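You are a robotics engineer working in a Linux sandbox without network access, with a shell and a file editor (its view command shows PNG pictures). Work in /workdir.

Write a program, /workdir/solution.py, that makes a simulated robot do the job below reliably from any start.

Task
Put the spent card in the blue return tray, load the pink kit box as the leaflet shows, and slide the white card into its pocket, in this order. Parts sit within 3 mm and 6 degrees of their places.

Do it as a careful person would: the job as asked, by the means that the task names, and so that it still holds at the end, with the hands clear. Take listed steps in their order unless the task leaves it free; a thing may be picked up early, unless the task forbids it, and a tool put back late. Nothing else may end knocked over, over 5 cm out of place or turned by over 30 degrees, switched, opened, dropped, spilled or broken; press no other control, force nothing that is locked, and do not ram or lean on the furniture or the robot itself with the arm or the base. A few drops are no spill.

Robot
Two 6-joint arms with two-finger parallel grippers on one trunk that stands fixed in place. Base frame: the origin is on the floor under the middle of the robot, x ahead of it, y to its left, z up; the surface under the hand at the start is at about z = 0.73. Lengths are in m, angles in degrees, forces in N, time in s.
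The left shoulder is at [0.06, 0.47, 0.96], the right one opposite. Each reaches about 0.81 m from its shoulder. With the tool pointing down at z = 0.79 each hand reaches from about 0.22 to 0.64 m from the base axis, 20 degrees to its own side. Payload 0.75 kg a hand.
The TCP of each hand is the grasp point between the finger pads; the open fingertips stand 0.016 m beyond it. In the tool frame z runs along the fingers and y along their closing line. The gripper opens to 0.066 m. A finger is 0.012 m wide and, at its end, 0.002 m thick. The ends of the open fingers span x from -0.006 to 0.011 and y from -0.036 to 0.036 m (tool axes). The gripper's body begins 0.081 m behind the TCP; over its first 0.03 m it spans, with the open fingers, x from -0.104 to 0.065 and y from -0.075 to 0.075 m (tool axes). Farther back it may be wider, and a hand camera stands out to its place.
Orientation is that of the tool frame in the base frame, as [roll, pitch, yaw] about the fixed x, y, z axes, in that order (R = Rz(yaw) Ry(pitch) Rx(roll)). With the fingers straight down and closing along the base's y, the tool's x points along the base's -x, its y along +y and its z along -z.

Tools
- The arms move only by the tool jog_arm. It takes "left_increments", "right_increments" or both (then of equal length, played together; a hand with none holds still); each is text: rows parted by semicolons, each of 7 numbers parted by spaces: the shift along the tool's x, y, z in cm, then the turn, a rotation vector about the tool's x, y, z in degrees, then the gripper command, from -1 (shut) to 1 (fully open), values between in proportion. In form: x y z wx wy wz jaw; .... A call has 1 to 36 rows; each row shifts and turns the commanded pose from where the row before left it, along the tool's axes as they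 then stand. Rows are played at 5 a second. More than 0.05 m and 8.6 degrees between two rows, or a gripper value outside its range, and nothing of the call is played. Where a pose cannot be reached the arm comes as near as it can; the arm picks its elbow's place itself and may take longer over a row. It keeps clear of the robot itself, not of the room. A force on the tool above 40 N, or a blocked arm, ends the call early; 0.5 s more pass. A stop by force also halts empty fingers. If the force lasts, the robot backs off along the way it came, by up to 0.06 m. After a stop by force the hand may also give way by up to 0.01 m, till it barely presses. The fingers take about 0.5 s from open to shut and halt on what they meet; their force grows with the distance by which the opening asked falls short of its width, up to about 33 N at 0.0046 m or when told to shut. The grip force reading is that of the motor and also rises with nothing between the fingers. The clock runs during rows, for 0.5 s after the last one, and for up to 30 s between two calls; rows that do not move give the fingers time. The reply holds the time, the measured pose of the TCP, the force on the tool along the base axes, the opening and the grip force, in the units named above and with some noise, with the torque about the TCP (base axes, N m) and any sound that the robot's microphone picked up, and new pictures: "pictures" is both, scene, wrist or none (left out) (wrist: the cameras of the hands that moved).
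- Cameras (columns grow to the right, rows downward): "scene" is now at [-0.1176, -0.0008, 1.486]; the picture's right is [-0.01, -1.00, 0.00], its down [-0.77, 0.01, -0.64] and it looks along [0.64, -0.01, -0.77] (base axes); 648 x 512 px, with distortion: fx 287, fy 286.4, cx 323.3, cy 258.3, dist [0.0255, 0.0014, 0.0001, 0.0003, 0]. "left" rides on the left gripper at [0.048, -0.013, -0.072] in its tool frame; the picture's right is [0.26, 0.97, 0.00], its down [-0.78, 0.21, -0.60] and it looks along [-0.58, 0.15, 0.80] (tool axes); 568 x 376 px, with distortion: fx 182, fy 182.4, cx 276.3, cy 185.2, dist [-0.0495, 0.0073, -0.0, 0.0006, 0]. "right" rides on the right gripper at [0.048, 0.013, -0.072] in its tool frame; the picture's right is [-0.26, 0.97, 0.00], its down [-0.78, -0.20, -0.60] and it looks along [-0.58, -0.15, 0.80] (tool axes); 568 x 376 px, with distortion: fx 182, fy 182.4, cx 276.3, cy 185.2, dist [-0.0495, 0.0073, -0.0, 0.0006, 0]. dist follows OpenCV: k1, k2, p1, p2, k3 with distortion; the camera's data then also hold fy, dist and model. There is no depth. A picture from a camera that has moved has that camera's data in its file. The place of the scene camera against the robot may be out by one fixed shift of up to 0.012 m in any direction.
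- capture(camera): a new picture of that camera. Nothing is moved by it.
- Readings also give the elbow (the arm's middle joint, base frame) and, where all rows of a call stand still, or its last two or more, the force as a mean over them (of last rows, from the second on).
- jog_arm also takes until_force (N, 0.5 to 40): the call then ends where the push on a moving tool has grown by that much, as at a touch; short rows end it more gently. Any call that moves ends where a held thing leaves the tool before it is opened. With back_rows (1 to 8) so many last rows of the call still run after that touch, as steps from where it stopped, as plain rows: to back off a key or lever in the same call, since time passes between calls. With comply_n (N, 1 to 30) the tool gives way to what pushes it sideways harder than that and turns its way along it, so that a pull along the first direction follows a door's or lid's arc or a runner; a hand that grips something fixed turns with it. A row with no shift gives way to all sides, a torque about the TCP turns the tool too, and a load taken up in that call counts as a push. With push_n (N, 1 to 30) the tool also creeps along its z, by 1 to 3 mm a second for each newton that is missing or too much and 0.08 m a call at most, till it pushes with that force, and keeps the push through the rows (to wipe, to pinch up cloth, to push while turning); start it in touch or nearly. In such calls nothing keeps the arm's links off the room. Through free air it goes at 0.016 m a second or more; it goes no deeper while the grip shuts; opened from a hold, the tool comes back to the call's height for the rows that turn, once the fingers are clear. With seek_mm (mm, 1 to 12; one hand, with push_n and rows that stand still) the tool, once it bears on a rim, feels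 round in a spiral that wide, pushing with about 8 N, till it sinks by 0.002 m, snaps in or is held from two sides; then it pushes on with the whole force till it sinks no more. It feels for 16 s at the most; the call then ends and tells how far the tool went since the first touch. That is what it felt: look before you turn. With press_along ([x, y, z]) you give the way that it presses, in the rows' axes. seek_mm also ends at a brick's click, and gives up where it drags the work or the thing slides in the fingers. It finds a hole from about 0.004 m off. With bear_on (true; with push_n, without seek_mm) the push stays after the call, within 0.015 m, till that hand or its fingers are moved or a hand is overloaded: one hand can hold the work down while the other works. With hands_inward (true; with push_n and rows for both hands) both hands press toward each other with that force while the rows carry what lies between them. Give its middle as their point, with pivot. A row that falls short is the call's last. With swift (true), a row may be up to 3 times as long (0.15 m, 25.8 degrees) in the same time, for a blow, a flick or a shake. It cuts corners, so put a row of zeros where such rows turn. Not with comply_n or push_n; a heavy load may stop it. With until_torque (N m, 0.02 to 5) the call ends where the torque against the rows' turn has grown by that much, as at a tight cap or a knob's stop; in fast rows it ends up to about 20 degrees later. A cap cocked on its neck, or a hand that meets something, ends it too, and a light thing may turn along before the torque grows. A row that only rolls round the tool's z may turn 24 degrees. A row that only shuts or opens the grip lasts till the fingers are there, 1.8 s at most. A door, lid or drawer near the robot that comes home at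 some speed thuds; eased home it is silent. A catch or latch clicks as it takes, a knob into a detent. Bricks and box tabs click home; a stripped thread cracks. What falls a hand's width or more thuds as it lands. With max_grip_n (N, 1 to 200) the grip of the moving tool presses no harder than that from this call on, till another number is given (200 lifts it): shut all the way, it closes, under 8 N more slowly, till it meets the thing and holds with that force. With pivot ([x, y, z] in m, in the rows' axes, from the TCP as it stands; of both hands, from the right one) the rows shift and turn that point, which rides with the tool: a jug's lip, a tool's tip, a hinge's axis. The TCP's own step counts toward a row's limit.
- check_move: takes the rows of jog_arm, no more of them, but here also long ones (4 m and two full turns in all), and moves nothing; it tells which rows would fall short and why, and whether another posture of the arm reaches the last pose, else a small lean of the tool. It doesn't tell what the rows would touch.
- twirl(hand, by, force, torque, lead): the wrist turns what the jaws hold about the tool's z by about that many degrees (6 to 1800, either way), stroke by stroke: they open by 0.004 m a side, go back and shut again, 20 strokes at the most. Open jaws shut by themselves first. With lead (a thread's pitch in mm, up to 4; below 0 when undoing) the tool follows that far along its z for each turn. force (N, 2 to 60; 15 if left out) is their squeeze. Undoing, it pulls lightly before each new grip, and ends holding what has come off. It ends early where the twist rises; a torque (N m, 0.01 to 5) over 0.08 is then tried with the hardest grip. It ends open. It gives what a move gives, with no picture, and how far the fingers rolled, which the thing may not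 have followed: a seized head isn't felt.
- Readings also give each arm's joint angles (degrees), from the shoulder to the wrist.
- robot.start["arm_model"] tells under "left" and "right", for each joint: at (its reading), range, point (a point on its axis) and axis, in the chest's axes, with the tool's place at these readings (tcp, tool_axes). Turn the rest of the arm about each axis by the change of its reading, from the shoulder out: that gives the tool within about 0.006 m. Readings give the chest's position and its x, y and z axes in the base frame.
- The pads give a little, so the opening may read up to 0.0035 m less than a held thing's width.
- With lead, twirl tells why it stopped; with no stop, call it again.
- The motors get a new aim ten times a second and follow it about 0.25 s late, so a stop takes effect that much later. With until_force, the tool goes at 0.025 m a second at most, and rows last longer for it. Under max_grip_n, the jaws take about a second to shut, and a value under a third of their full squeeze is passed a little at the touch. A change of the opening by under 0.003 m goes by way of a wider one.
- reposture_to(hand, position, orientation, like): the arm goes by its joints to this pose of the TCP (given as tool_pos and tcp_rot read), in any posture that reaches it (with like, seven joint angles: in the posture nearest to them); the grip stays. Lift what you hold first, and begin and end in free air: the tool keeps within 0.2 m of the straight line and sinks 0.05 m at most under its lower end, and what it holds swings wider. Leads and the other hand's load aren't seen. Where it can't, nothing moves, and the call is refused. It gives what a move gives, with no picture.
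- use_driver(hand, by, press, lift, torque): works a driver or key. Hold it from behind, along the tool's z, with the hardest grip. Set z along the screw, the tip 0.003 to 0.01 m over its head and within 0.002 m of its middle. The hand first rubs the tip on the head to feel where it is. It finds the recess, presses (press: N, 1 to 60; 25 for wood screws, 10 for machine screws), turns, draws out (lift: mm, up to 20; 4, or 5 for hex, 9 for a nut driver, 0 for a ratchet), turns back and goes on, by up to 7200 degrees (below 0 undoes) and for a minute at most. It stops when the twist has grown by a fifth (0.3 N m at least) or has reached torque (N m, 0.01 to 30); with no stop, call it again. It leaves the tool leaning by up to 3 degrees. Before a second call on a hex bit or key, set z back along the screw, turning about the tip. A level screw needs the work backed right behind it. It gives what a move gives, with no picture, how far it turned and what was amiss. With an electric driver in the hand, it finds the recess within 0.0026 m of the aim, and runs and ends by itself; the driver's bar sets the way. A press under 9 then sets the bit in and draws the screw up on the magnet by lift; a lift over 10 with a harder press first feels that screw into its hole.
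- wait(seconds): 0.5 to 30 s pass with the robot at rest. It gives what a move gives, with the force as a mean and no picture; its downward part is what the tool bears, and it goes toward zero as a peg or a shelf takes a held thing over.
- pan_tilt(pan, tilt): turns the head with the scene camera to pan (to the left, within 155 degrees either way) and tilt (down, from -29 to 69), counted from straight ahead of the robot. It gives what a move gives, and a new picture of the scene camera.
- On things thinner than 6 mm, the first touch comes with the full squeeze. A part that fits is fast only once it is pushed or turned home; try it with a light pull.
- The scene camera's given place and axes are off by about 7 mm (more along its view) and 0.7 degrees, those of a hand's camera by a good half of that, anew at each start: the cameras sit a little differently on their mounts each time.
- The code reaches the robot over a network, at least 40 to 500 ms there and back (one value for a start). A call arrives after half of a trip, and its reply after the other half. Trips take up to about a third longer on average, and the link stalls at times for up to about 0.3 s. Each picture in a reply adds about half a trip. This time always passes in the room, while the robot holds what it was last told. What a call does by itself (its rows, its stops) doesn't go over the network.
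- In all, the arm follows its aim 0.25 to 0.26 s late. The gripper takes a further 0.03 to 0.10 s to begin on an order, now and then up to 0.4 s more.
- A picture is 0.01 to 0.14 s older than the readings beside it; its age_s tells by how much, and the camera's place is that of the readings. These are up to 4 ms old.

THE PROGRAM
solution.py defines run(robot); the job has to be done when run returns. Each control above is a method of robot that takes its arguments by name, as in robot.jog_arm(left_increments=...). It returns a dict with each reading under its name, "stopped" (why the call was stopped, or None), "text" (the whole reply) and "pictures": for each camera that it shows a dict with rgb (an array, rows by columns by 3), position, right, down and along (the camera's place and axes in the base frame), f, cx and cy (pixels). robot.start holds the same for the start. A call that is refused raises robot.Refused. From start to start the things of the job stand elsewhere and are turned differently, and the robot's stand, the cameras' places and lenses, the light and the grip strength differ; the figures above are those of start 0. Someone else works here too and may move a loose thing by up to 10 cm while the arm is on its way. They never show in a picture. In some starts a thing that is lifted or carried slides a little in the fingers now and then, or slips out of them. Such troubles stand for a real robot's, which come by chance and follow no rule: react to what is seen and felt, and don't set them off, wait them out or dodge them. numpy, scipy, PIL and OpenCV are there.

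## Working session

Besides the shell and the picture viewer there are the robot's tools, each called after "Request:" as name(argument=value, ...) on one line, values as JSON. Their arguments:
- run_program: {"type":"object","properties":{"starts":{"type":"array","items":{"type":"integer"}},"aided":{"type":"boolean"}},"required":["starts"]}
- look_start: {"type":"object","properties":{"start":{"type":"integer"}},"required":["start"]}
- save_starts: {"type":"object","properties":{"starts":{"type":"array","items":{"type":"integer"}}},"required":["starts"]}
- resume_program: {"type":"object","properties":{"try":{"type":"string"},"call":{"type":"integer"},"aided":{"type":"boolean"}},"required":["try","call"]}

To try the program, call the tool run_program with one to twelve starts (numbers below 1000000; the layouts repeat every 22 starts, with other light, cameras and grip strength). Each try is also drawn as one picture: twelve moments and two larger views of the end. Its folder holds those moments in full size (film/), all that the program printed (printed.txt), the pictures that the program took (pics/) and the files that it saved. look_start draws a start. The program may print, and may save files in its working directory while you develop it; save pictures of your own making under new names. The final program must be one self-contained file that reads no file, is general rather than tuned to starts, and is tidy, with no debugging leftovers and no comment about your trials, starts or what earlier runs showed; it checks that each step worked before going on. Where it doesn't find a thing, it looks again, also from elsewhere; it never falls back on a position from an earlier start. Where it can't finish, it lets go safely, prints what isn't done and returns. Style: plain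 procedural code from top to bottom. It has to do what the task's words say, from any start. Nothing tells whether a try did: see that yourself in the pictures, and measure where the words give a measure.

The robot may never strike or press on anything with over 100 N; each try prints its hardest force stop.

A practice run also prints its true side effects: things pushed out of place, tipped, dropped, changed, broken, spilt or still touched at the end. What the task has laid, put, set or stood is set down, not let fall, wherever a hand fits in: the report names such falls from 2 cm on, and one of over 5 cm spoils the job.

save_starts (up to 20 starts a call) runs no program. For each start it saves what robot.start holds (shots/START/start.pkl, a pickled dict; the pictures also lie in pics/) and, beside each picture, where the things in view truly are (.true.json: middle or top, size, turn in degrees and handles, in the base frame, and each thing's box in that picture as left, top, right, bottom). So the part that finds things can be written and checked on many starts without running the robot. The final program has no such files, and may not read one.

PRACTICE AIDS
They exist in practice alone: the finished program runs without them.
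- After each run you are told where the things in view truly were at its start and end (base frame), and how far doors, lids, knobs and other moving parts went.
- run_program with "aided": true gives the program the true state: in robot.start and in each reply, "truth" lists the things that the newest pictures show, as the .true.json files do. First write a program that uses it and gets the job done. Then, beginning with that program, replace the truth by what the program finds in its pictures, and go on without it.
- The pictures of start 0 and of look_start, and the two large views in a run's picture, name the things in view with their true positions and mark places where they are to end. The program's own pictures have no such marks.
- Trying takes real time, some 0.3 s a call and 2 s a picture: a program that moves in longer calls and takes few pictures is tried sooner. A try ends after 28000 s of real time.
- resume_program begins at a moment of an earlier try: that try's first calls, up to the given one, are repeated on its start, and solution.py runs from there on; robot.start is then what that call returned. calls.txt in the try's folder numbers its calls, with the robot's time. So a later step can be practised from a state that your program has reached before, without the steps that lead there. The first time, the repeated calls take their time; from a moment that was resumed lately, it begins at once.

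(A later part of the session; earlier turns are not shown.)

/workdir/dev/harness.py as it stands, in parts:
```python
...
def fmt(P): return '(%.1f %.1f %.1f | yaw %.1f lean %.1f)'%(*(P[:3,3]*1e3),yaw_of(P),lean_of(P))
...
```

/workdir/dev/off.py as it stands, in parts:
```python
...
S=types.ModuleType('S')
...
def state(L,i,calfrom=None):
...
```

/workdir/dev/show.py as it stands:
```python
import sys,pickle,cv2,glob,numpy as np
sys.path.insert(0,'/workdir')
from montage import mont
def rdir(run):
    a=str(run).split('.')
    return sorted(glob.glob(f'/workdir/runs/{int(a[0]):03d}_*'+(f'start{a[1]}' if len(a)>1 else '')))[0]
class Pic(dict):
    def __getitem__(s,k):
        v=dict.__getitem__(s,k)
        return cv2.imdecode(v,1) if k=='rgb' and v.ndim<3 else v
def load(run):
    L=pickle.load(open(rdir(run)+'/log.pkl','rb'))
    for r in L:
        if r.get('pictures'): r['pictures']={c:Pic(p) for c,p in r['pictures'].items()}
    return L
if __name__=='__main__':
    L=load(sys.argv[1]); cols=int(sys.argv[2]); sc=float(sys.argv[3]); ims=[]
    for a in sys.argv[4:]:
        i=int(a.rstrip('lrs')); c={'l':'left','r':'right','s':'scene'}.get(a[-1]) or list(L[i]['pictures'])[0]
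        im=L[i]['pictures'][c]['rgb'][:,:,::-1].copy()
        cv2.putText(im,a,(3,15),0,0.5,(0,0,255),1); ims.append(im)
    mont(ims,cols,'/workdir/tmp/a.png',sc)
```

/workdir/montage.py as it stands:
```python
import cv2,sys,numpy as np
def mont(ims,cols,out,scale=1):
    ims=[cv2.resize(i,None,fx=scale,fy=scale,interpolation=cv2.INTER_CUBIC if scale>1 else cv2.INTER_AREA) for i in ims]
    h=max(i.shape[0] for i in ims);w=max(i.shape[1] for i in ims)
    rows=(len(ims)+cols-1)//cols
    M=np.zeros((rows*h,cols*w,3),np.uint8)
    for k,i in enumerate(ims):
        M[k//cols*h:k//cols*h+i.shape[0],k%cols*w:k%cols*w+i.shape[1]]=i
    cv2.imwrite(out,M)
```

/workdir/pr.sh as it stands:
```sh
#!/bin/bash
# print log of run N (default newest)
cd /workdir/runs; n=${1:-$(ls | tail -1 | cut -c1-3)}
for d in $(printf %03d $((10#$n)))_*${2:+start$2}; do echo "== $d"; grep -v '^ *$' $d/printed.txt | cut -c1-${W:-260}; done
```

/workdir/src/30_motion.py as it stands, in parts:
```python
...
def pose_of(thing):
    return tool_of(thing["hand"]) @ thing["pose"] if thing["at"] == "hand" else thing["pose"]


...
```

Request:
run_program(starts=[0,3,4,6,8,13], aided=true)

```text
start 0: the program ran to its end; ended at 394 s after 194 calls; force stops 0; side effects: none; picture: runs/013_start0/film.png
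truly, at the start (base frame, m): spent card middle [0.418, 0.0, 0.907], turned -90.0 degrees; blue return tray top [0.713, -0.406, 0.733], turned -120.0 degrees; divider middle [0.482, 0.429, 0.786], turned -94.0 degrees; divider middle [0.478, 0.379, 0.786], turned -94.0 degrees; flanged pin middle [0.416, -0.317, 0.759], turned 167.0 degrees; flanged pin middle [0.411, -0.538, 0.755], turned -26.0 degrees; flanged pin middle [0.519, -0.343, 0.759], turned 34.0 degrees; hex stopper middle [0.451, -0.393, 0.751], turned -13.0 degrees; hex stopper middle [0.477, -0.23, 0.747], turned 169.0 degrees; hex stopper middle [0.337, -0.469, 0.747], turned 5.0 degrees; bump stop middle [0.351, -0.205, 0.753], turned 24.0 degrees; bump stop middle [0.325, -0.342, 0.753], turned 66.0 degrees; order card middle [0.474, 0.329, 0.775], turned -4.0 degrees; kit box middle [0.564, 0.0, 0.844], turned -90.0 degrees; picking tray middle [0.47, -0.365, 0.735], turned -90.0 degrees; slotted stand middle [0.478, 0.379, 0.745], turned -94.0 degrees
truly, at the end (base frame, m): spent card middle [0.717, -0.415, 0.735], turned -120.0 degrees; blue return tray top [0.706, -0.404, 0.733], turned -120.0 degrees; divider middle [0.482, 0.429, 0.786], turned -94.0 degrees; divider middle [0.478, 0.379, 0.786], turned -94.0 degrees; flanged pin middle [0.571, 0.109, 0.849], turned -20.0 degrees; flanged pin middle [0.364, -0.052, 0.755], turned 125.0 degrees; flanged pin middle [0.641, 0.11, 0.849], turned 138.0 degrees; hex stopper middle [0.451, -0.393, 0.751], turned -12.0 degrees; hex stopper middle [0.477, -0.23, 0.747], turned 169.0 degrees; hex stopper middle [0.337, -0.469, 0.747], turned 5.0 degrees; bump stop middle [0.351, -0.205, 0.753], turned 24.0 degrees; bump stop middle [0.325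, -0.342, 0.753], turned 66.0 degrees; order card middle [0.474, 0.329, 0.775], turned -4.0 degrees; kit box middle [0.565, 0.0, 0.844], turned -90.0 degrees; picking tray middle [0.47, -0.365, 0.735], turned -90.0 degrees; slotted stand middle [0.478, 0.379, 0.745], turned -94.0 degrees

start 3: the program ran to its end; ended at 181 s after 86 calls; force stops 0; side effects: none; picture: runs/013_start3/film.png
truly, at the start (base frame, m): spent card middle [0.368, 0.05, 0.907], turned -90.0 degrees; blue return tray top [0.701, -0.317, 0.733], turned -85.0 degrees; divider middle [0.603, 0.435, 0.786], turned -93.0 degrees; divider middle [0.6, 0.385, 0.786], turned -93.0 degrees; flanged pin middle [0.292, -0.307, 0.755], turned -67.0 degrees; flanged pin middle [0.285, -0.245, 0.755], turned 140.0 degrees; flanged pin middle [0.5, -0.3, 0.759], turned -148.0 degrees; hex stopper middle [0.299, -0.079, 0.747], turned 50.0 degrees; hex stopper middle [0.376, -0.32, 0.751], turned 85.0 degrees; hex stopper middle [0.286, -0.411, 0.747], turned -116.0 degrees; bump stop middle [0.293, -0.17, 0.753], turned -131.0 degrees; bump stop middle [0.407, -0.399, 0.757], turned -39.0 degrees; order card middle [0.598, 0.335, 0.775], turned -3.0 degrees; kit box middle [0.514, 0.05, 0.844], turned -90.0 degrees; picking tray middle [0.425, -0.328, 0.735], turned -93.0 degrees
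truly, at the end (base frame, m): spent card middle [0.706, -0.318, 0.735], turned -84.0 degrees; blue return tray top [0.696, -0.32, 0.733], turned -87.0 degrees; divider middle [0.603, 0.435, 0.786], turned -93.0 degrees; divider middle [0.6, 0.385, 0.786], turned -93.0 degrees; flanged pin middle [0.292, -0.307, 0.755], turned -67.0 degrees; flanged pin middle [0.303, -0.27, 0.755], turned 139.0 degrees; flanged pin middle [0.5, -0.3, 0.759], turned -148.0 degrees; hex stopper middle [0.299, -0.079, 0.747], turned 50.0 degrees; hex stopper middle [0.376, -0.32, 0.751], turned 85.0 degrees; hex stopper middle [0.286, -0.411, 0.747], turned -116.0 degrees; bump stop middle [0.293, -0.17, 0.753], turned -131.0 degrees; bump stop middle [0.407, -0.399, 0.757], turned -39.0 degrees; order card middle [0.598, 0.335, 0.775], turned -3.0 degrees; picking tray middle [0.425, -0.328, 0.735], turned -93.0 degrees; kit box middle [0.515, 0.05, 0.844], turned -90.0 degrees; return tray middle [0.696, -0.32, 0.752], turned -87.0 degrees

start 4: the program ran to its end; ended at 428 s after 213 calls; force stops 0; side effects: kb pin1 is still touched; picture: runs/013_start4/film.png
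truly, at the start (base frame, m): spent card middle [0.418, 0.0, 0.907], turned -90.0 degrees; blue return tray top [0.648, -0.389, 0.733], turned -85.0 degrees; divider middle [0.588, 0.435, 0.786], turned -100.0 degrees; divider middle [0.58, 0.385, 0.786], turned -100.0 degrees; flanged pin middle [0.334, -0.367, 0.755], turned -111.0 degrees; flanged pin middle [0.457, -0.239, 0.755], turned -47.0 degrees; flanged pin middle [0.513, -0.431, 0.759], turned 31.0 degrees; hex stopper middle [0.336, -0.106, 0.747], turned -149.0 degrees; hex stopper middle [0.336, -0.175, 0.747], turned 85.0 degrees; hex stopper middle [0.373, -0.243, 0.747], turned -23.0 degrees; bump stop middle [0.528, -0.365, 0.757], turned -79.0 degrees; bump stop middle [0.494, -0.52, 0.753], turned -121.0 degrees; order card middle [0.571, 0.335, 0.775], turned -10.0 degrees; kit box middle [0.564, 0.0, 0.844], turned -90.0 degrees; picking tray middle [0.47, -0.365, 0.735], turned -90.0 degrees; return tray middle [0.648, -0.389, 0.752], turned -85.0 degrees
truly, at the end (base frame, m): spent card middle [0.651, -0.381, 0.735], turned 97.0 degrees; blue return tray top [0.64, -0.387, 0.733], turned -82.0 degrees; divider middle [0.588, 0.435, 0.786], turned -100.0 degrees; divider middle [0.58, 0.385, 0.786], turned -100.0 degrees; flanged pin middle [0.571, 0.11, 0.849], turned 48.0 degrees; flanged pin middle [0.333, 0.123, 0.779], turned -96.0 degrees; flanged pin middle [0.639, 0.11, 0.849], turned -178.0 degrees; hex stopper middle [0.336, -0.106, 0.747], turned -149.0 degrees; hex stopper middle [0.336, -0.175, 0.747], turned 85.0 degrees; bump stop middle [0.528, -0.365, 0.757], turned -79.0 degrees; order card middle [0.571, 0.335, 0.775], turned -10.0 degrees; kit box middle [0.565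, 0.0, 0.844], turned -90.0 degrees; slotted stand middle [0.58, 0.385, 0.745], turned -100.0 degrees

start 6: the program ran to its end; ended at 442 s after 223 calls; force stops 0; side effects: none; picture: runs/013_start6/film.png
truly, at the start (base frame, m): spent card middle [0.368, -0.05, 0.907], turned -90.0 degrees; blue return tray top [0.623, -0.458, 0.733], turned -105.0 degrees; divider middle [0.584, 0.328, 0.786], turned -117.0 degrees; divider middle [0.561, 0.283, 0.786], turned -117.0 degrees; flanged pin middle [0.442, -0.381, 0.759], turned 11.0 degrees; flanged pin middle [0.293, -0.395, 0.755], turned 101.0 degrees; flanged pin middle [0.306, -0.223, 0.755], turned -144.0 degrees; hex stopper middle [0.282, -0.301, 0.747], turned 166.0 degrees; hex stopper middle [0.458, -0.57, 0.747], turned 86.0 degrees; hex stopper middle [0.287, -0.077, 0.747], turned 70.0 degrees; bump stop middle [0.421, -0.48, 0.757], turned -102.0 degrees; bump stop middle [0.304, -0.568, 0.753], turned -83.0 degrees; order card middle [0.538, 0.238, 0.775], turned -27.0 degrees; scrap tray middle [0.465, 0.775, 0.752], turned -90.0 degrees; picking tray middle [0.42, -0.415, 0.735], turned -90.0 degrees; kit box middle [0.514, -0.05, 0.844], turned -90.0 degrees
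truly, at the end (base frame, m): spent card middle [0.614, -0.462, 0.735], turned -107.0 degrees; blue return tray top [0.605, -0.453, 0.733], turned -105.0 degrees; divider middle [0.584, 0.328, 0.786], turned -117.0 degrees; divider middle [0.561, 0.283, 0.786], turned -117.0 degrees; flanged pin middle [0.59, 0.06, 0.849], turned -43.0 degrees; flanged pin middle [0.521, 0.061, 0.849], turned 38.0 degrees; flanged pin middle [0.45, 0.06, 0.849], turned -57.0 degrees; hex stopper middle [0.52, -0.05, 0.844], turned 91.0 degrees; hex stopper middle [0.451, -0.056, 0.845], turned 11.0 degrees; bump stop middle [0.421, -0.48, 0.757], turned -102.0 degrees; bump stop middle [0.304, -0.568, 0.753], turned -83.0 degrees; order card middle [0.538, 0.238, 0.775], turned -27.0 degrees; kit box middle [0.515, -0.05, 0.844], turned -90.0 degrees; picking tray middle [0.42, -0.415, 0.735], turned -90.0 degrees; leaflet middle [0.823, -0.059, 0.993], turned -91.0 degrees; slotted stand middle [0.561, 0.283, 0.745], turned -117.0 degrees

start 8: the program ran to its end; ended at 205 s after 95 calls; force stops 0; side effects: none; picture: runs/013_start8/film.png
truly, at the start (base frame, m): spent card middle [0.368, -0.05, 0.907], turned -90.0 degrees; blue return tray top [0.633, -0.448, 0.733], turned -73.0 degrees; divider middle [0.498, 0.349, 0.786], turned -68.0 degrees; divider middle [0.516, 0.302, 0.786], turned -68.0 degrees; flanged pin middle [0.301, -0.35, 0.755], turned 136.0 degrees; flanged pin middle [0.302, -0.136, 0.755], turned -30.0 degrees; flanged pin middle [0.327, -0.574, 0.755], turned -142.0 degrees; hex stopper middle [0.415, -0.353, 0.751], turned -72.0 degrees; hex stopper middle [0.402, -0.508, 0.751], turned 7.0 degrees; hex stopper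 middle [0.296, -0.234, 0.747], turned 9.0 degrees; bump stop middle [0.454, -0.414, 0.757], turned -160.0 degrees; bump stop middle [0.411, -0.277, 0.753], turned -94.0 degrees; order card middle [0.535, 0.255, 0.775], turned 22.0 degrees; kit box middle [0.515, -0.05, 0.844], turned -90.0 degrees
truly, at the end (base frame, m): spent card middle [0.637, -0.439, 0.735], turned 107.0 degrees; divider middle [0.498, 0.349, 0.786], turned -68.0 degrees; divider middle [0.516, 0.302, 0.786], turned -68.0 degrees; flanged pin middle [0.301, -0.35, 0.755], turned 136.0 degrees; flanged pin middle [0.302, -0.136, 0.755], turned -30.0 degrees; flanged pin middle [0.598, 0.012, 0.861], turned -165.0 degrees; hex stopper middle [0.415, -0.353, 0.751], turned -72.0 degrees; hex stopper middle [0.402, -0.508, 0.751], turned 7.0 degrees; hex stopper middle [0.296, -0.234, 0.747], turned 9.0 degrees; bump stop middle [0.454, -0.414, 0.757], turned -160.0 degrees; bump stop middle [0.411, -0.277, 0.753], turned -94.0 degrees; order card middle [0.535, 0.255, 0.775], turned 22.0 degrees; kit box middle [0.515, -0.05, 0.844], turned -90.0 degrees; leaflet middle [0.829, -0.05, 0.993], turned -90.0 degrees; slotted stand middle [0.516, 0.302, 0.745], turned -68.0 degrees

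start 13: the program ran to its end; ended at 583 s after 292 calls; force stops 0; side effects: none; picture: runs/013_start13/film.png
truly, at the start (base frame, m): spent card middle [0.418, 0.0, 0.907], turned -90.0 degrees; blue return tray top [0.75, -0.381, 0.733], turned -86.0 degrees; divider middle [0.603, 0.437, 0.786], turned -116.0 degrees; divider middle [0.581, 0.392, 0.786], turned -116.0 degrees; flanged pin middle [0.495, -0.243, 0.755], turned 99.0 degrees; flanged pin middle [0.342, -0.082, 0.755], turned -146.0 degrees; flanged pin middle [0.323, -0.324, 0.755], turned 42.0 degrees; hex stopper middle [0.34, -0.39, 0.747], turned -95.0 degrees; hex stopper middle [0.622, -0.27, 0.747], turned -126.0 degrees; hex stopper middle [0.393, -0.537, 0.747], turned -176.0 degrees; bump stop middle [0.562, -0.519, 0.753], turned 3.0 degrees; bump stop middle [0.468, -0.328, 0.757], turned -14.0 degrees; order card middle [0.558, 0.347, 0.775], turned -26.0 degrees; kit box middle [0.564, 0.0, 0.844], turned -90.0 degrees
truly, at the end (base frame, m): spent card middle [0.757, -0.382, 0.735], turned -85.0 degrees; blue return tray top [0.747, -0.381, 0.733], turned -88.0 degrees; divider middle [0.603, 0.437, 0.786], turned -116.0 degrees; divider middle [0.581, 0.392, 0.786], turned -116.0 degrees; flanged pin middle [0.5, 0.109, 0.849], turned 92.0 degrees; flanged pin middle [0.639, 0.11, 0.849], turned -130.0 degrees; flanged pin middle [0.57, 0.11, 0.849], turned -167.0 degrees; hex stopper middle [0.501, 0.0, 0.844], turned 29.0 degrees; hex stopper middle [0.641, 0.0, 0.844], turned -150.0 degrees; hex stopper middle [0.569, 0.0, 0.844], turned -30.0 degrees; bump stop middle [0.609, -0.11, 0.847], turned 60.0 degrees; bump stop middle [0.534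, -0.329, 0.754], turned 20.0 degrees; order card middle [0.558, 0.347, 0.775], turned -26.0 degrees; kit box middle [0.565, 0.0, 0.844], turned -90.0 degrees; picking tray middle [0.47, -0.366, 0.735], turned -90.0 degrees; return tray middle [0.747, -0.381, 0.752], turned -88.0 degrees
```

```bash
cd /workdir && ./pr.sh | grep -v -e settle -e 'part?' -e '  locate' -e '  stage' -e '^    ' | cut -c1-200 | awk '/^==/{n=0} {n++; if(n==1||n>18)print}'
```

```text
== 013_start0
[56] PLAN card right (-152.0 0.7 212.5 | yaw -90.0 lean 164.0)
[86]   yellow 0.9512973
[86]   truth [([147, -415, 4], -120.0, 90)]
[86] PLAN pin (70.0 110.0 94.0 | yaw 0.0 lean 0.0) -6.4 ('right', 0.02, '(-47.3 -342.7 48.7 | yaw -170.0 lean 172.0)', '->', 'rest', '(-232.0 -120.0 0.0 | yaw 0.0 lean 0.0)')
[103]   truth [([-154, -317, 4], 167.0, 0), ([-159, -538, 0], -26.0, 0), ([-232, -119, 0], 94.0, 0)]
[103] PLAN pin (70.0 110.0 94.0 | yaw 0.0 lean 0.0) -0.9 ('left', 0.02, '(-232.8 -118.5 47.4 | yaw 120.0 lean 148.0)', '->', 'goal', '(70.0 110.0 94.0 | yaw 0.0 lean 0.0)')
[130]   truth [([-154, -317, 4], 167.0, 0), ([-159, -538, 0], -26.0, 0), ([71, 110, 94], 138.0, 0)]
[130] PLAN pin (0.0 110.0 94.0 | yaw 0.0 lean 0.0) -6.0 ('right', 0.02, '(-150.2 -315.0 48.7 | yaw -160.0 lean 180.0)', '->', 'rest', '(-232.0 -60.0 0.0 | yaw 0.0 lean 0.0)')
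[148]   truth [([-230, -64, 0], -69.0, 0), ([-159, -538, 0], -26.0, 0), ([71, 110, 94], 138.0, 0)]
[148] PLAN pin (0.0 110.0 94.0 | yaw 0.0 lean 0.0) -0.4 ('left', 0.02, '(-232.3 -59.6 47.5 | yaw 120.0 lean 156.0)', '->', 'goal', '(0.0 110.0 94.0 | yaw 0.0 lean 0.0)')
[168]   truth [([1, 109, 94], -20.0, 0), ([-159, -538, 0], -26.0, 0), ([71, 110, 94], 138.0, 0)]
[168] PLAN pin (-70.0 110.0 94.0 | yaw 0.0 lean 0.0) -6.0 ('right', 0.02, '(-154.0 -536.9 47.2 | yaw 170.0 lean 180.0)', '->', 'rest', '(-232.0 0.0 0.0 | yaw 0.0 lean 0.0)')
[189]   truth [([1, 109, 94], -20.0, 0), ([-231, 3, 0], 125.0, 0), ([71, 110, 94], 138.0, 0)]
[189] PLAN pin (-70.0 110.0 94.0 | yaw 0.0 lean 0.0) -0.5 ('left', 0.02, '(-234.3 -1.9 47.0 | yaw 40.0 lean 180.0)', '->', 'goal', '(-70.0 110.0 94.0 | yaw 0.0 lean 0.0)')
Traceback (most recent call last):
  File "solution.py", line 1631, in run
  File "solution.py", line 1604, in run
  File "solution.py", line 1588, in fill
  File "solution.py", line 1405, in take
<run_path>.Trouble: the pin is not where it was
cpu 38.458141509 wall 538.6205909252167 calls 195 pics 72
== 013_start13
[56] PLAN card right (-152.0 -57.0 212.0 | yaw -90.0 lean 180.0)
[87]   yellow 0.77471083
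[87]   truth [([187, -382, 4], -85.0, 90)]
[87] PLAN pin (70.0 110.0 94.0 | yaw 0.0 lean 0.0) -1.1 ('left', 0.02, '(-227.5 -81.5 48.1 | yaw 150.0 lean 148.0)', '->', 'goal', '(70.0 110.0 94.0 | yaw 0.0 lean 0.0)')
[111]   truth [([-75, -243, 0], 99.0, 0), ([69, 111, 94], -130.0, 0), ([-247, -324, 0], 42.0, 0)]
[111] PLAN pin (0.0 110.0 94.0 | yaw 0.0 lean 0.0) -6.0 ('right', 0.02, '(-243.5 -322.2 47.3 | yaw -150.0 lean 180.0)', '->', 'rest', '(-232.0 0.0 0.0 | yaw 0.0 lean 0.0)')
[127]   truth [([-75, -243, 0], 99.0, 0), ([69, 111, 94], -130.0, 0), ([-232, -1, 0], 154.0, 0)]
[127] PLAN pin (0.0 110.0 94.0 | yaw 0.0 lean 0.0) -0.5 ('left', 0.02, '(-232.3 0.4 47.5 | yaw 130.0 lean 156.0)', '->', 'goal', '(0.0 110.0 94.0 | yaw 0.0 lean 0.0)')
[147]   truth [([-75, -243, 0], 99.0, 0), ([69, 111, 94], -130.0, 0), ([0, 110, 94], -167.0, 0)]
[147] PLAN pin (-70.0 110.0 94.0 | yaw 0.0 lean 0.0) -8.5 ('right', 0.02, '(-75.1 -241.3 47.2 | yaw -90.0 lean 141.0)', '->', 'rest', '(-232.0 120.0 0.0 | yaw 0.0 lean 0.0)')
[166]   truth [([-234, 121, 0], 52.0, 0), ([69, 111, 94], -130.0, 0), ([0, 110, 94], -167.0, 0)]
[166] PLAN pin (-70.0 110.0 94.0 | yaw 0.0 lean 0.0) -0.6 ('left', 0.02, '(-231.4 118.3 47.3 | yaw 110.0 lean 172.0)', '->', 'goal', '(-70.0 110.0 94.0 | yaw 0.0 lean 0.0)')
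[189]   truth [([-70, 109, 94], 92.0, 0), ([69, 110, 94], -130.0, 0), ([0, 110, 94], -167.0, 0)]
[189] PLAN stopper (70.0 0.0 97.0 | yaw 0.0 lean 0.0) -6.7 ('right', 0.024, '(49.5 -269.9 33.6 | yaw -107.5 lean 127.0)', '->', 'goal', '(70.0 0.0 97.0 | yaw 0.0 lean 0.0)')
[208]   truth [([-230, -390, 0], -95.0, 0), ([71, 0, 97], -150.0, 0), ([-177, -537, 0], -176.0, 0)]
[208] PLAN stopper (0.0 0.0 97.0 | yaw 0.0 lean 0.0) -5.7 ('right', 0.024, '(-175.8 -533.6 33.9 | yaw 86.9 lean 148.0)', '->', 'goal', '(0.0 0.0 97.0 | yaw 0.0 lean 0.0)')
[233]   truth [([-230, -390, 0], -95.0, 0), ([71, 0, 97], -150.0, 0), ([-1, 0, 97], -30.0, 0)]
[233] PLAN stopper (-70.0 0.0 97.0 | yaw 0.0 lean 0.0) -4.6 ('right', 0.024, '(-228.9 -389.8 35.8 | yaw 124.0 lean 164.0)', '->', 'goal', '(-70.0 0.0 97.0 | yaw 0.0 lean 0.0)')
[256]   truth [([-69, 0, 97], 29.0, 0), ([71, 0, 97], -150.0, 0), ([-1, 0, 97], -30.0, 0)]
[256] PLAN bump stop (40.0 -110.0 94.0 | yaw 0.0 lean 0.0) -3.6 ('right', 0.008, '(-7.2 -513.9 51.1 | yaw 140.0 lean 156.0)', '->', 'goal', '(40.0 -110.0 94.0 | yaw 0.0 lean 0.0)')
[282]   truth [([39, -110, 94], 60.0, 0), ([-102, -328, 4], -14.0, 0)]
[282] PLAN bump stop (-40.0 -110.0 94.0 | yaw 0.0 lean 0.0) -3.0 ('right', 0.008, '(-99.5 -322.4 50.2 | yaw -160.0 lean 172.0)', '->', 'goal', '(-40.0 -110.0 94.0 | yaw 0.0 lean 0.0)')
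Traceback (most recent call last):
  File "solution.py", line 1631, in run
  File "solution.py", line 1604, in run
  File "solution.py", line 1589, in fill
  File "solution.py", line 1496, in put
  File "solution.py", line 1489, in hover
  File "solution.py", line 881, in travel
  File "solution.py", line 769, in follow
  File "solution.py", line 740, in play
<run_path>.Trouble: the right arm stopped: stopped in row 11 (right hand): the held thing left the tool; the commanded pose is now the measured one
cpu 49.926894407 wall 809.6225204467773 calls 293 pics 104
== 013_start3
[56] PLAN card right (-152.0 -58.1 212.3 | yaw -90.0 lean 172.0)
[84]   yellow 0.9494485
[84]   truth [([186, -368, 4], -84.0, 90)]
[84] PLAN pin (70.0 110.0 94.0 | yaw 0.0 lean 0.0) -6.0 ('right', 0.02, '(-231.7 -294.0 46.1 | yaw -130.0 lean 180.0)', '->', 'rest', '(-232.0 -60.0 0.0 | yaw 0.0 lean 0.0)')
Traceback (most recent call last):
  File "solution.py", line 1631, in run
  File "solution.py", line 1604, in run
  File "solution.py", line 1588, in fill
  File "solution.py", line 1405, in take
<run_path>.Trouble: the pin is not where it was
cpu 24.252762597 wall 260.08278346061707 calls 87 pics 43
== 013_start4
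[56] PLAN card right (-152.0 -28.1 212.3 | yaw -90.0 lean 172.0)
[82]   yellow 0.9403531
[82]   truth [([81, -381, 4], 97.0, 90)]
[82] PLAN pin (70.0 110.0 94.0 | yaw 0.0 lean 0.0) -7.0 ('right', 0.02, '(-53.4 -427.6 51.5 | yaw -180.0 lean 180.0)', '->', 'rest', '(-232.0 0.0 0.0 | yaw 0.0 lean 0.0)')
[100]   truth [([-236, -367, 0], -111.0, 0), ([-113, -239, 0], -47.0, 0), ([-232, 0, 0], 172.0, 0)]
[100] PLAN pin (70.0 110.0 94.0 | yaw 0.0 lean 0.0) -1.5 ('left', 0.02, '(-233.6 0.6 47.4 | yaw 160.0 lean 148.0)', '->', 'goal', '(70.0 110.0 94.0 | yaw 0.0 lean 0.0)')
[125]   truth [([-236, -367, 0], -111.0, 0), ([-113, -239, 0], -47.0, 0), ([69, 110, 94], -178.0, 0)]
[125] PLAN pin (0.0 110.0 94.0 | yaw 0.0 lean 0.0) -6.4 ('right', 0.02, '(-232.6 -366.0 46.0 | yaw -160.0 lean 180.0)', '->', 'rest', '(-232.0 0.0 0.0 | yaw 0.0 lean 0.0)')
[143]   truth [([-234, -1, 0], 18.0, 0), ([-113, -239, 0], -47.0, 0), ([69, 110, 94], -178.0, 0)]
[143] PLAN pin (0.0 110.0 94.0 | yaw 0.0 lean 0.0) -0.9 ('left', 0.02, '(-232.4 0.3 47.5 | yaw 140.0 lean 156.0)', '->', 'goal', '(0.0 110.0 94.0 | yaw 0.0 lean 0.0)')
[167]   truth [([1, 110, 94], 48.0, 0), ([-113, -239, 0], -47.0, 0), ([69, 110, 94], -178.0, 0)]
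[167] PLAN pin (-70.0 110.0 94.0 | yaw 0.0 lean 0.0) -8.7 ('right', 0.02, '(-113.3 -238.5 48.5 | yaw -90.0 lean 141.0)', '->', 'rest', '(-232.0 120.0 0.0 | yaw 0.0 lean 0.0)')
[184]   SNAG 0.0055550956063339565
[189]   SNAG 0.005753158520242238
[194]   SNAG 0.005041059383366393
[201]   SNAG 0.0054767917678351635
[207]   SNAG 0.005417507656483902
[212]   SNAG 0.005721707258393381
Traceback (most recent call last):
  File "solution.py", line 1631, in run
  File "solution.py", line 1604, in run
  File "solution.py", line 1589, in fill
  File "solution.py", line 1501, in put
  File "solution.py", line 1469, in lower
<run_path>.Trouble: the pin does not go in
cpu 41.658904002999996 wall 635.7166438102722 calls 214 pics 81
== 013_start6
[56] PLAN card right (-152.0 3.0 212.0 | yaw -90.0 lean 180.0)
[84]   yellow 0.88327205
[84]   truth [([94, -412, 4], -107.0, 90)]
[84] PLAN pin (70.0 110.0 94.0 | yaw 0.0 lean 0.0) -4.2 ('right', 0.02, '(-77.3 -333.5 49.8 | yaw -80.0 lean 134.0)', '->', 'goal', '(70.0 110.0 94.0 | yaw 0.0 lean 0.0)')
[110]   truth [([70, 110, 94], -43.0, 0), ([-227, -345, 0], 101.0, 0), ([-214, -173, 0], -144.0, 0)]
[110] PLAN pin (0.0 110.0 94.0 | yaw 0.0 lean 0.0) -3.9 ('right', 0.02, '(-226.1 -345.6 48.4 | yaw -70.0 lean 148.0)', '->', 'goal', '(0.0 110.0 94.0 | yaw 0.0 lean 0.0)')
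[135]   truth [([70, 110, 94], -43.0, 0), ([1, 111, 94], 38.0, 0), ([-214, -173, 0], -144.0, 0)]
[135] PLAN pin (-70.0 110.0 94.0 | yaw 0.0 lean 0.0) -5.3 ('right', 0.02, '(-214.7 -172.4 48.4 | yaw 180.0 lean 148.0)', '->', 'goal', '(-70.0 110.0 94.0 | yaw 0.0 lean 0.0)')
[160]   truth [([70, 110, 94], -43.0, 0), ([1, 111, 94], 38.0, 0), ([-70, 110, 94], -57.0, 0)]
[160] PLAN stopper (70.0 0.0 97.0 | yaw 0.0 lean 0.0) -4.1 ('right', 0.024, '(-62.4 -519.0 34.7 | yaw -140.2 lean 156.0)', '->', 'goal', '(70.0 0.0 97.0 | yaw 0.0 lean 0.0)')
[185]   truth [([-238, -251, 0], 166.0, 0), ([70, 0, 97], 88.0, 0), ([-233, -27, 0], 70.0, 0)]
[185] PLAN stopper (0.0 0.0 97.0 | yaw 0.0 lean 0.0) -4.1 ('right', 0.024, '(-240.1 -249.6 37.2 | yaw -56.6 lean 172.0)', '->', 'goal', '(0.0 0.0 97.0 | yaw 0.0 lean 0.0)')
[212]   truth [([0, 0, 97], 91.0, 0), ([70, 0, 97], 88.0, 0), ([-233, -27, 0], 70.0, 0)]
[212] PLAN stopper (-70.0 0.0 97.0 | yaw 0.0 lean 0.0) -3.1 ('left', 0.024, '(-232.4 -26.6 34.2 | yaw 138.5 lean 156.0)', '->', 'goal', '(-70.0 0.0 97.0 | yaw 0.0 lean 0.0)')
Traceback (most recent call last):
  File "solution.py", line 1631, in run
  File "solution.py", line 1604, in run
  File "solution.py", line 1589, in fill
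  File "solution.py", line 1496, in put
  File "solution.py", line 1489, in hover
  File "solution.py", line 881, in travel
  File "solution.py", line 769, in follow
  File "solution.py", line 740, in play
<run_path>.Trouble: the left arm stopped: stopped in row 27 (left hand): the held thing left the tool; the commanded pose is now the measured one
cpu 44.152589258 wall 653.0240836143494 calls 224 pics 80
== 013_start8
[56] PLAN card right (-152.0 3.0 212.0 | yaw -90.0 lean 180.0)
[85]   yellow 0.9266378
[85]   truth [([117, -389, 4], 107.0, 90)]
[85] PLAN pin (70.0 110.0 94.0 | yaw 0.0 lean 0.0) -5.9 ('right', 0.02, '(-193.8 -525.5 48.4 | yaw -100.0 lean 127.0)', '->', 'goal', '(70.0 110.0 94.0 | yaw 0.0 lean 0.0)')
Traceback (most recent call last):
  File "solution.py", line 1631, in run
  File "solution.py", line 1604, in run
  File "solution.py", line 1589, in fill
  File "solution.py", line 1496, in put
  File "solution.py", line 1489, in hover
  File "solution.py", line 881, in travel
  File "solution.py", line 769, in follow
  File "solution.py", line 740, in play
<run_path>.Trouble: the right arm stopped: stopped in row 9 (right hand): the held thing left the tool; the commanded pose is now the measured one
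cpu 23.694671100999997 wall 290.8952615261078 calls 96 pics 45
```

```bash
cd /workdir && cat > dev/t3.py <<'E'
import sys; sys.path.insert(0,'/workdir/dev')
from off import *
for s in ('13','6','8'):
    L=load('13.'+s); i=len(L)-1
    print(L[i]['text'][:900]); 
    state(L,i-1); t=[t for t in S.things if t['at']=='hand'][0]; print('before',S.fmt(pose_of(t)),L[i-1]['tag'])
    state(L,i); t=[t for t in S.things if t['at']=='hand'][0]; print('at stop',S.fmt(pose_of(t)),len(list(L[i]['args'].values())[0].split(';')),'rows')
    h=t['hand']; print([(k,round(L[k][h+'_grip_width']*1e3,1),L[k][h+'_finger_force']) for k in range(i-5,i+1) if h+'_grip_width' in L[k]])
E
python3 dev/t3.py; for s in 13 6 8; do ./pr.sh 13 $s | grep -B8 Traceback | cut -c1-220; done; grep -v '^ *$' runs/013_start4/printed.txt | grep -A22 'PLAN pin (-70' | cut -c1-200;  ./pr.sh 13 | grep -e 'locate' | awk '{print}' | grep -E ' (0\.[0-4][0-9]|-0\.[0-9]+) \(' | cut -c1-200
```

```text
t: 582.9
left_tool_pos: [0.3391, 0.5114, 1.0803]
left_tcp_rot: [-179.5, -1.1, 177.6]
left_contact_force: [-0.1, -0.7, 0.3]
left_moment: [-0.01, -0.06, 0.0]
left_grip_width: 0.0359
left_finger_force: 0.0
left_joint angles: [-8.6, -13.8, 0.0, 101.0, 0.2, 94.0, -11.0]
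left_elbow: [0.0462, 0.4664, 1.2666]
right_tool_pos: [0.5568, -0.2479, 1.04]
right_tcp_rot: [173.9, 29.9, -155.8]
right_contact_force: [1.1, 1.5, 2.3]
right_moment: [0.01, 0.14, 0.04]
right_grip_width: 0.0
right_finger_force: 17.1
right_joint angles: [21.3, 17.3, 0.0, 75.8, 8.9, 57.6, -7.4]
right_elbow: [0.1957, -0.4166, 1.2307]
right joints allow a turn about the tool's z of: [180.0, -160.0]
chest position: [-0.0, 0.0, 0.96]
chest axes: [[1.0, 0.0, -0.0001], [0.0, 1.0, 0.0], [0.0001, 0.0, 1.0]]
head pan, tilt: [0.1, 50.0]
heard: thud
stopped in row 11 (right hand): the held thing left the tool; the commanded pose is now the m
before (-101.6 -328.8 23.7 | yaw -0.2 lean 0.4) hand_view<look<check_hold<take<fill
at stop (-1.9 -237.4 256.6 | yaw 5.9 lean 20.5) 27 rows
[(287, 26.0, 0.1), (288, 26.0, 0.1), (289, 6.9, 21.1), (290, 6.9, 21.1), (292, 0.0, 17.1)]
t: 441.7
left_tool_pos: [0.4455, -0.0503, 0.8843]
left_tcp_rot: [178.9, 26.5, 94.4]
left_contact_force: [-0.2, -0.2, -0.3]
left_mean force: [-6.13, 6.89, 0.58]
left_moment: [0.0, -0.03, 0.0]
left_grip_width: 0.0
left_finger_force: 20.1
left_joint angles: [49.0, 52.3, 0.0, 44.2, 16.4, 62.2, -41.3]
left_elbow: [0.2362, 0.263, 1.0981]
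right_tool_pos: [0.3273, -0.4961, 1.0762]
right_tcp_rot: [177.0, 4.6, 177.1]
right_contact_force: [1.4, 0.4, 1.2]
right_mean force: [1.96, -0.15, -0.12]
right_moment: [-0.04, 0.17, -0.03]
right_grip_width: 0.0404
right_finger_force: 0.2
right_joint angles: [-8.0, -20.0, 0.0, 107.5, 3.4, 88.2, -5.3]
right_elbow: [0.0131, -0.4621, 1.2618]
left joints allow a turn about the tool's z of: [130.0, -210.0]
chest position: [-0.0, 0.0, 0.96]
chest axes: [[1.0, 0.0, 0.0], [0.0, 1.0, 0.0], [0.0, 0.0, 1.0]]
head pan, tilt: [-0.1, 49.9]
heard: thud
stopped in row 27 (left 
before (-234.6 -24.4 4.7 | yaw 38.5 lean 1.8) hand_view<look<check_hold<take<fill
at stop (-73.9 -1.5 117.8 | yaw -0.6 lean 0.1) 27 rows
[(218, 42.0, 0.1), (219, 42.0, 0.1), (220, 22.5, 26.0), (221, 22.5, 26.6), (223, 0.0, 20.1)]
t: 204.5
left_tool_pos: [0.3345, 0.5046, 1.0811]
left_tcp_rot: [-178.0, 0.5, 178.2]
left_contact_force: [-0.5, 0.3, 0.5]
left_moment: [0.01, 0.01, 0.01]
left_grip_width: 0.0659
left_finger_force: 0.1
left_joint angles: [-8.6, -15.6, 0.0, 102.6, 2.0, 92.9, -10.4]
left_elbow: [0.0392, 0.4634, 1.266]
right_tool_pos: [0.5847, 0.0531, 0.8891]
right_tcp_rot: [-177.4, 51.9, -118.6]
right_contact_force: [13.3, 11.2, -2.4]
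right_moment: [0.06, -0.13, 0.0]
right_grip_width: 0.0002
right_finger_force: 25.7
right_joint angles: [41.4, 61.2, 0.0, 36.5, 23.9, 33.9, -32.7]
right_elbow: [0.28, -0.2752, 1.051]
right joints allow a turn about the tool's z of: [200.0, -140.0]
chest position: [0.0, 0.0002, 0.96]
chest axes: [[1.0, 0.0, 0.0], [0.0, 1.0, 0.0], [0.0, 0.0, 1.0]]
head pan, tilt: [0.0, 50.1]
heard: thud
stopped in row 9 (right hand): the held thing left the tool; the commanded pose is now the meas
before (113.4 -10.9 267.8 | yaw -19.2 lean 5.6) play<follow<travel<hover<put<fill
at stop (72.2 100.1 116.5 | yaw -20.1 lean 1.7) 10 rows
[(90, 38.4, 0.0), (91, 18.5, 32.7), (92, 18.5, 33.4), (94, 18.5, 32.7), (95, 0.2, 25.7)]
[282]   locate bump stop (40.0 -109.2 91.7 | yaw 60.0 lean 1.0) moved [ 0.63  0.18 -0.91  0.81 -0.34 -0.  ] 64 0.82 0.73 (129, 0.82) 
[282]   truth [([39, -110, 94], 60.0, 0), ([-102, -328, 4], -14.0, 0)]
[282] PLAN bump stop (-40.0 -110.0 94.0 | yaw 0.0 lean 0.0) -3.0 ('right', 0.008, '(-99.5 -322.4 50.2 | yaw -160.0 lean 172.0)', '->', 'goal', '(-40.0 -110.0 94.0 | yaw 0.0 lean 0.0)')
[284]   locate bump stop (-101.6 -328.8 0.8 | yaw -0.0 lean 0.0) moved [-0.32 -5.8   1.4   0.01 -0.   -0.  ] 81 0.88 0.76 ('nobox', 0) 
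[286]   locate bump stop (-101.8 -328.7 1.2 | yaw 0.0 lean 0.0) moved [-0.24  0.13  0.39  0.02  0.    0.  ] 159 0.89 0.79 ('nobox', 0) 
[287]     settle [-1.53 -0.52 -0.24]
[288]     settle [0.88 0.33 0.34]
[291]   locate bump stop (-100.7 -328.8 25.6 | yaw -0.2 lean 0.9) moved [ 0.91  0.05  1.97  0.14 -0.55  0.08] 58 0.93 0.89 ('nobox', 0) w 6.9
Traceback (most recent call last):
[212]   locate stopper (0.1 -0.8 95.9 | yaw -60.0 lean 1.3) moved [-0.01  0.42 -0.94 -0.23 -0.   -0.08] 71 0.90 0.82 (214, 0.82) 
[212]   truth [([0, 0, 97], 91.0, 0), ([70, 0, 97], 88.0, 0), ([-233, -27, 0], 70.0, 0)]
[212] PLAN stopper (-70.0 0.0 97.0 | yaw 0.0 lean 0.0) -3.1 ('left', 0.024, '(-232.4 -26.6 34.2 | yaw 138.5 lean 156.0)', '->', 'goal', '(-70.0 0.0 97.0 | yaw 0.0 lean 0.0)')
[215]   locate stopper (-232.6 -31.3 1.4 | yaw 38.2 lean 0.0) moved [-3.16 -3.11  0.74  0.01 -0.   -0.27] 105 0.81 0.75 ('nobox', 4) 
[217]   locate stopper (-232.8 -30.9 1.6 | yaw 38.4 lean 0.0) moved [0.03 0.46 0.18 0.02 0.   0.23] 211 0.82 0.75 ('nobox', 0) 
[218]     settle [ 1.46  3.26 -0.62]
[219]     settle [ 0.7   0.76 -0.45]
[222]   locate stopper (-235.0 -23.8 4.9 | yaw 39.7 lean 2.4) moved [0.06 0.72 0.19 0.65 0.63 1.1 ] 78 0.97 0.82 ('nobox', 0) w 22.5
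Traceback (most recent call last):
[75]   locate spent card (151.7 -385.5 7.5 | yaw -73.8 lean 30.4) moved [ 0.76 -0.11 -0.03 -0.09 -0.69  0.11] 27 1.00 0.92 ('nobox', 0) w 0.2
[85]   yellow 0.9266378
[85]   truth [([117, -389, 4], 107.0, 90)]
[85] PLAN pin (70.0 110.0 94.0 | yaw 0.0 lean 0.0) -5.9 ('right', 0.02, '(-193.8 -525.5 48.4 | yaw -100.0 lean 127.0)', '->', 'goal', '(70.0 110.0 94.0 | yaw 0.0 lean 0.0)')
[87]   locate pin (-189.2 -519.1 3.2 | yaw -0.0 lean 0.0) moved [3.75 1.94 1.06 0.   0.01 0.  ] 118 0.79 0.60 ('nobox', 0) 
[89]   locate pin (-189.3 -519.5 3.5 | yaw 0.0 lean 0.0) moved [-0.04 -0.46  0.33  0.01  0.03  0.  ] 236 0.76 0.59 ('nobox', 0) 
[90]     settle [1.16 0.73 0.03]
[93]   locate pin (-189.7 -520.2 24.5 | yaw 0.2 lean 0.3) moved [ 0.04 -0.32  0.79 -0.13  0.17 -0.03] 96 0.84 0.76 ('nobox', 0) w 18.5
Traceback (most recent call last):
[167] PLAN pin (-70.0 110.0 94.0 | yaw 0.0 lean 0.0) -8.7 ('right', 0.02, '(-113.3 -238.5 48.5 | yaw -90.0 lean 141.0)', '->', 'rest', '(-232.0 120.0 0.0 | yaw 0.0 lean 0.0)')
[170]   locate pin (-112.0 -232.8 2.1 | yaw 0.0 lean 0.0) moved [ 1.38  3.01  0.69  0.01  0.01 -0.  ] 114 0.75 0.66 ('nobox', 0) 
[172]   locate pin (-111.9 -233.2 2.7 | yaw 0.0 lean 0.1) moved [ 0.1  -0.42  0.62  0.    0.02  0.  ] 227 0.71 0.65 ('nobox', 0) 
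[173]     settle [-1.07  0.48 -0.18]
[176]   locate pin (-111.1 -234.0 25.3 | yaw 0.2 lean 1.6) moved [ 0.41 -1.47  1.06 -1.69  0.07 -0.01] 89 0.84 0.75 ('nobox', 0) w 18.6
[178]   stage 0 [  0.99  -7.36 -12.  ] [-2.5, -7.4, 2.5]
[179]   locate pin (-232.9 111.7 15.3 | yaw -50.3 lean 2.0) moved [-0.45 -2.05  2.26 -0.8   0.68 -0.28] 88 0.78 0.70 ('nobox', 0) w 18.6
[179]     settle [-0.87 -8.27 -2.92]
[180]     settle [ 1.11 -1.84 -1.19]
[181]     settle [ 0.9   0.45 -0.24]
[183]   stage 1 [3.19 3.59 7.92] [-0.8, -0.4, 10.2]
[184]   locate pin (-227.6 123.9 3.6 | yaw -49.2 lean 3.3) moved [ 0.6   1.11 -2.38  2.32 -1.22  0.48] 87 0.73 0.70 ('nobox', 0) w 18.6
[184]   SNAG 0.0055550956063339565
[185]   stage 0 [-1.51 -0.34 -1.35] [-0.4, -1.7, -5.1]
[186]   locate pin (-233.4 120.2 23.7 | yaw -49.9 lean 0.9) moved [-0.31  0.4   0.08  0.76  0.48 -0.2 ] 86 0.79 0.70 ('nobox', 0) w 18.6
[186]     settle [-1.4   0.15 -0.38]
[188]   stage 1 [1.83 3.58 5.77] [-1.4, -3.3, 9.3]
[189]   locate pin (-229.2 123.7 3.8 | yaw -49.2 lean 1.6) moved [ 0.57  0.82 -0.03  0.39 -1.08  0.41] 86 0.71 0.56 ('nobox', 1) w 18.6
[189]   SNAG 0.005753158520242238
[190]   stage 0 [-0.73  1.03  0.8 ] [3.4, 7.7, -6.4]
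[191]   locate pin (-231.4 121.4 26.0 | yaw -49.9 lean 1.3) moved [-0.4   0.13  0.16  0.92  0.7  -0.3 ] 86 0.80 0.69 ('nobox', 0) w 18.6
[191]     settle [-0.9   1.42  0.29]
[193]   stage 1 [1.79 2.41 5.76] [-4.1, -10.4, 7.4]
[194]   locate pin (-216.7 -11.1 0.5 | yaw 150.0 lean 0.0) moved [-18.84   1.97   0.51  -0.    -0.     0.  ] 90 0.06 0.08 ('nobox', 0) 
[86]   locate pin (-243.8 -301.4 -1.3 | yaw -0.0 lean 0.0) moved [-10.21  -5.13  -0.4    0.     0.    -0.  ] 88 0.05 0.11 ('nobox', 0) 
[164]   locate pin (0.9 109.1 94.4 | yaw 160.2 lean 1.6) moved [ 0.5   0.21 -0.4   0.32 -1.79  0.04] 37 0.81 0.49 (133, 0.79) w 18.9
```

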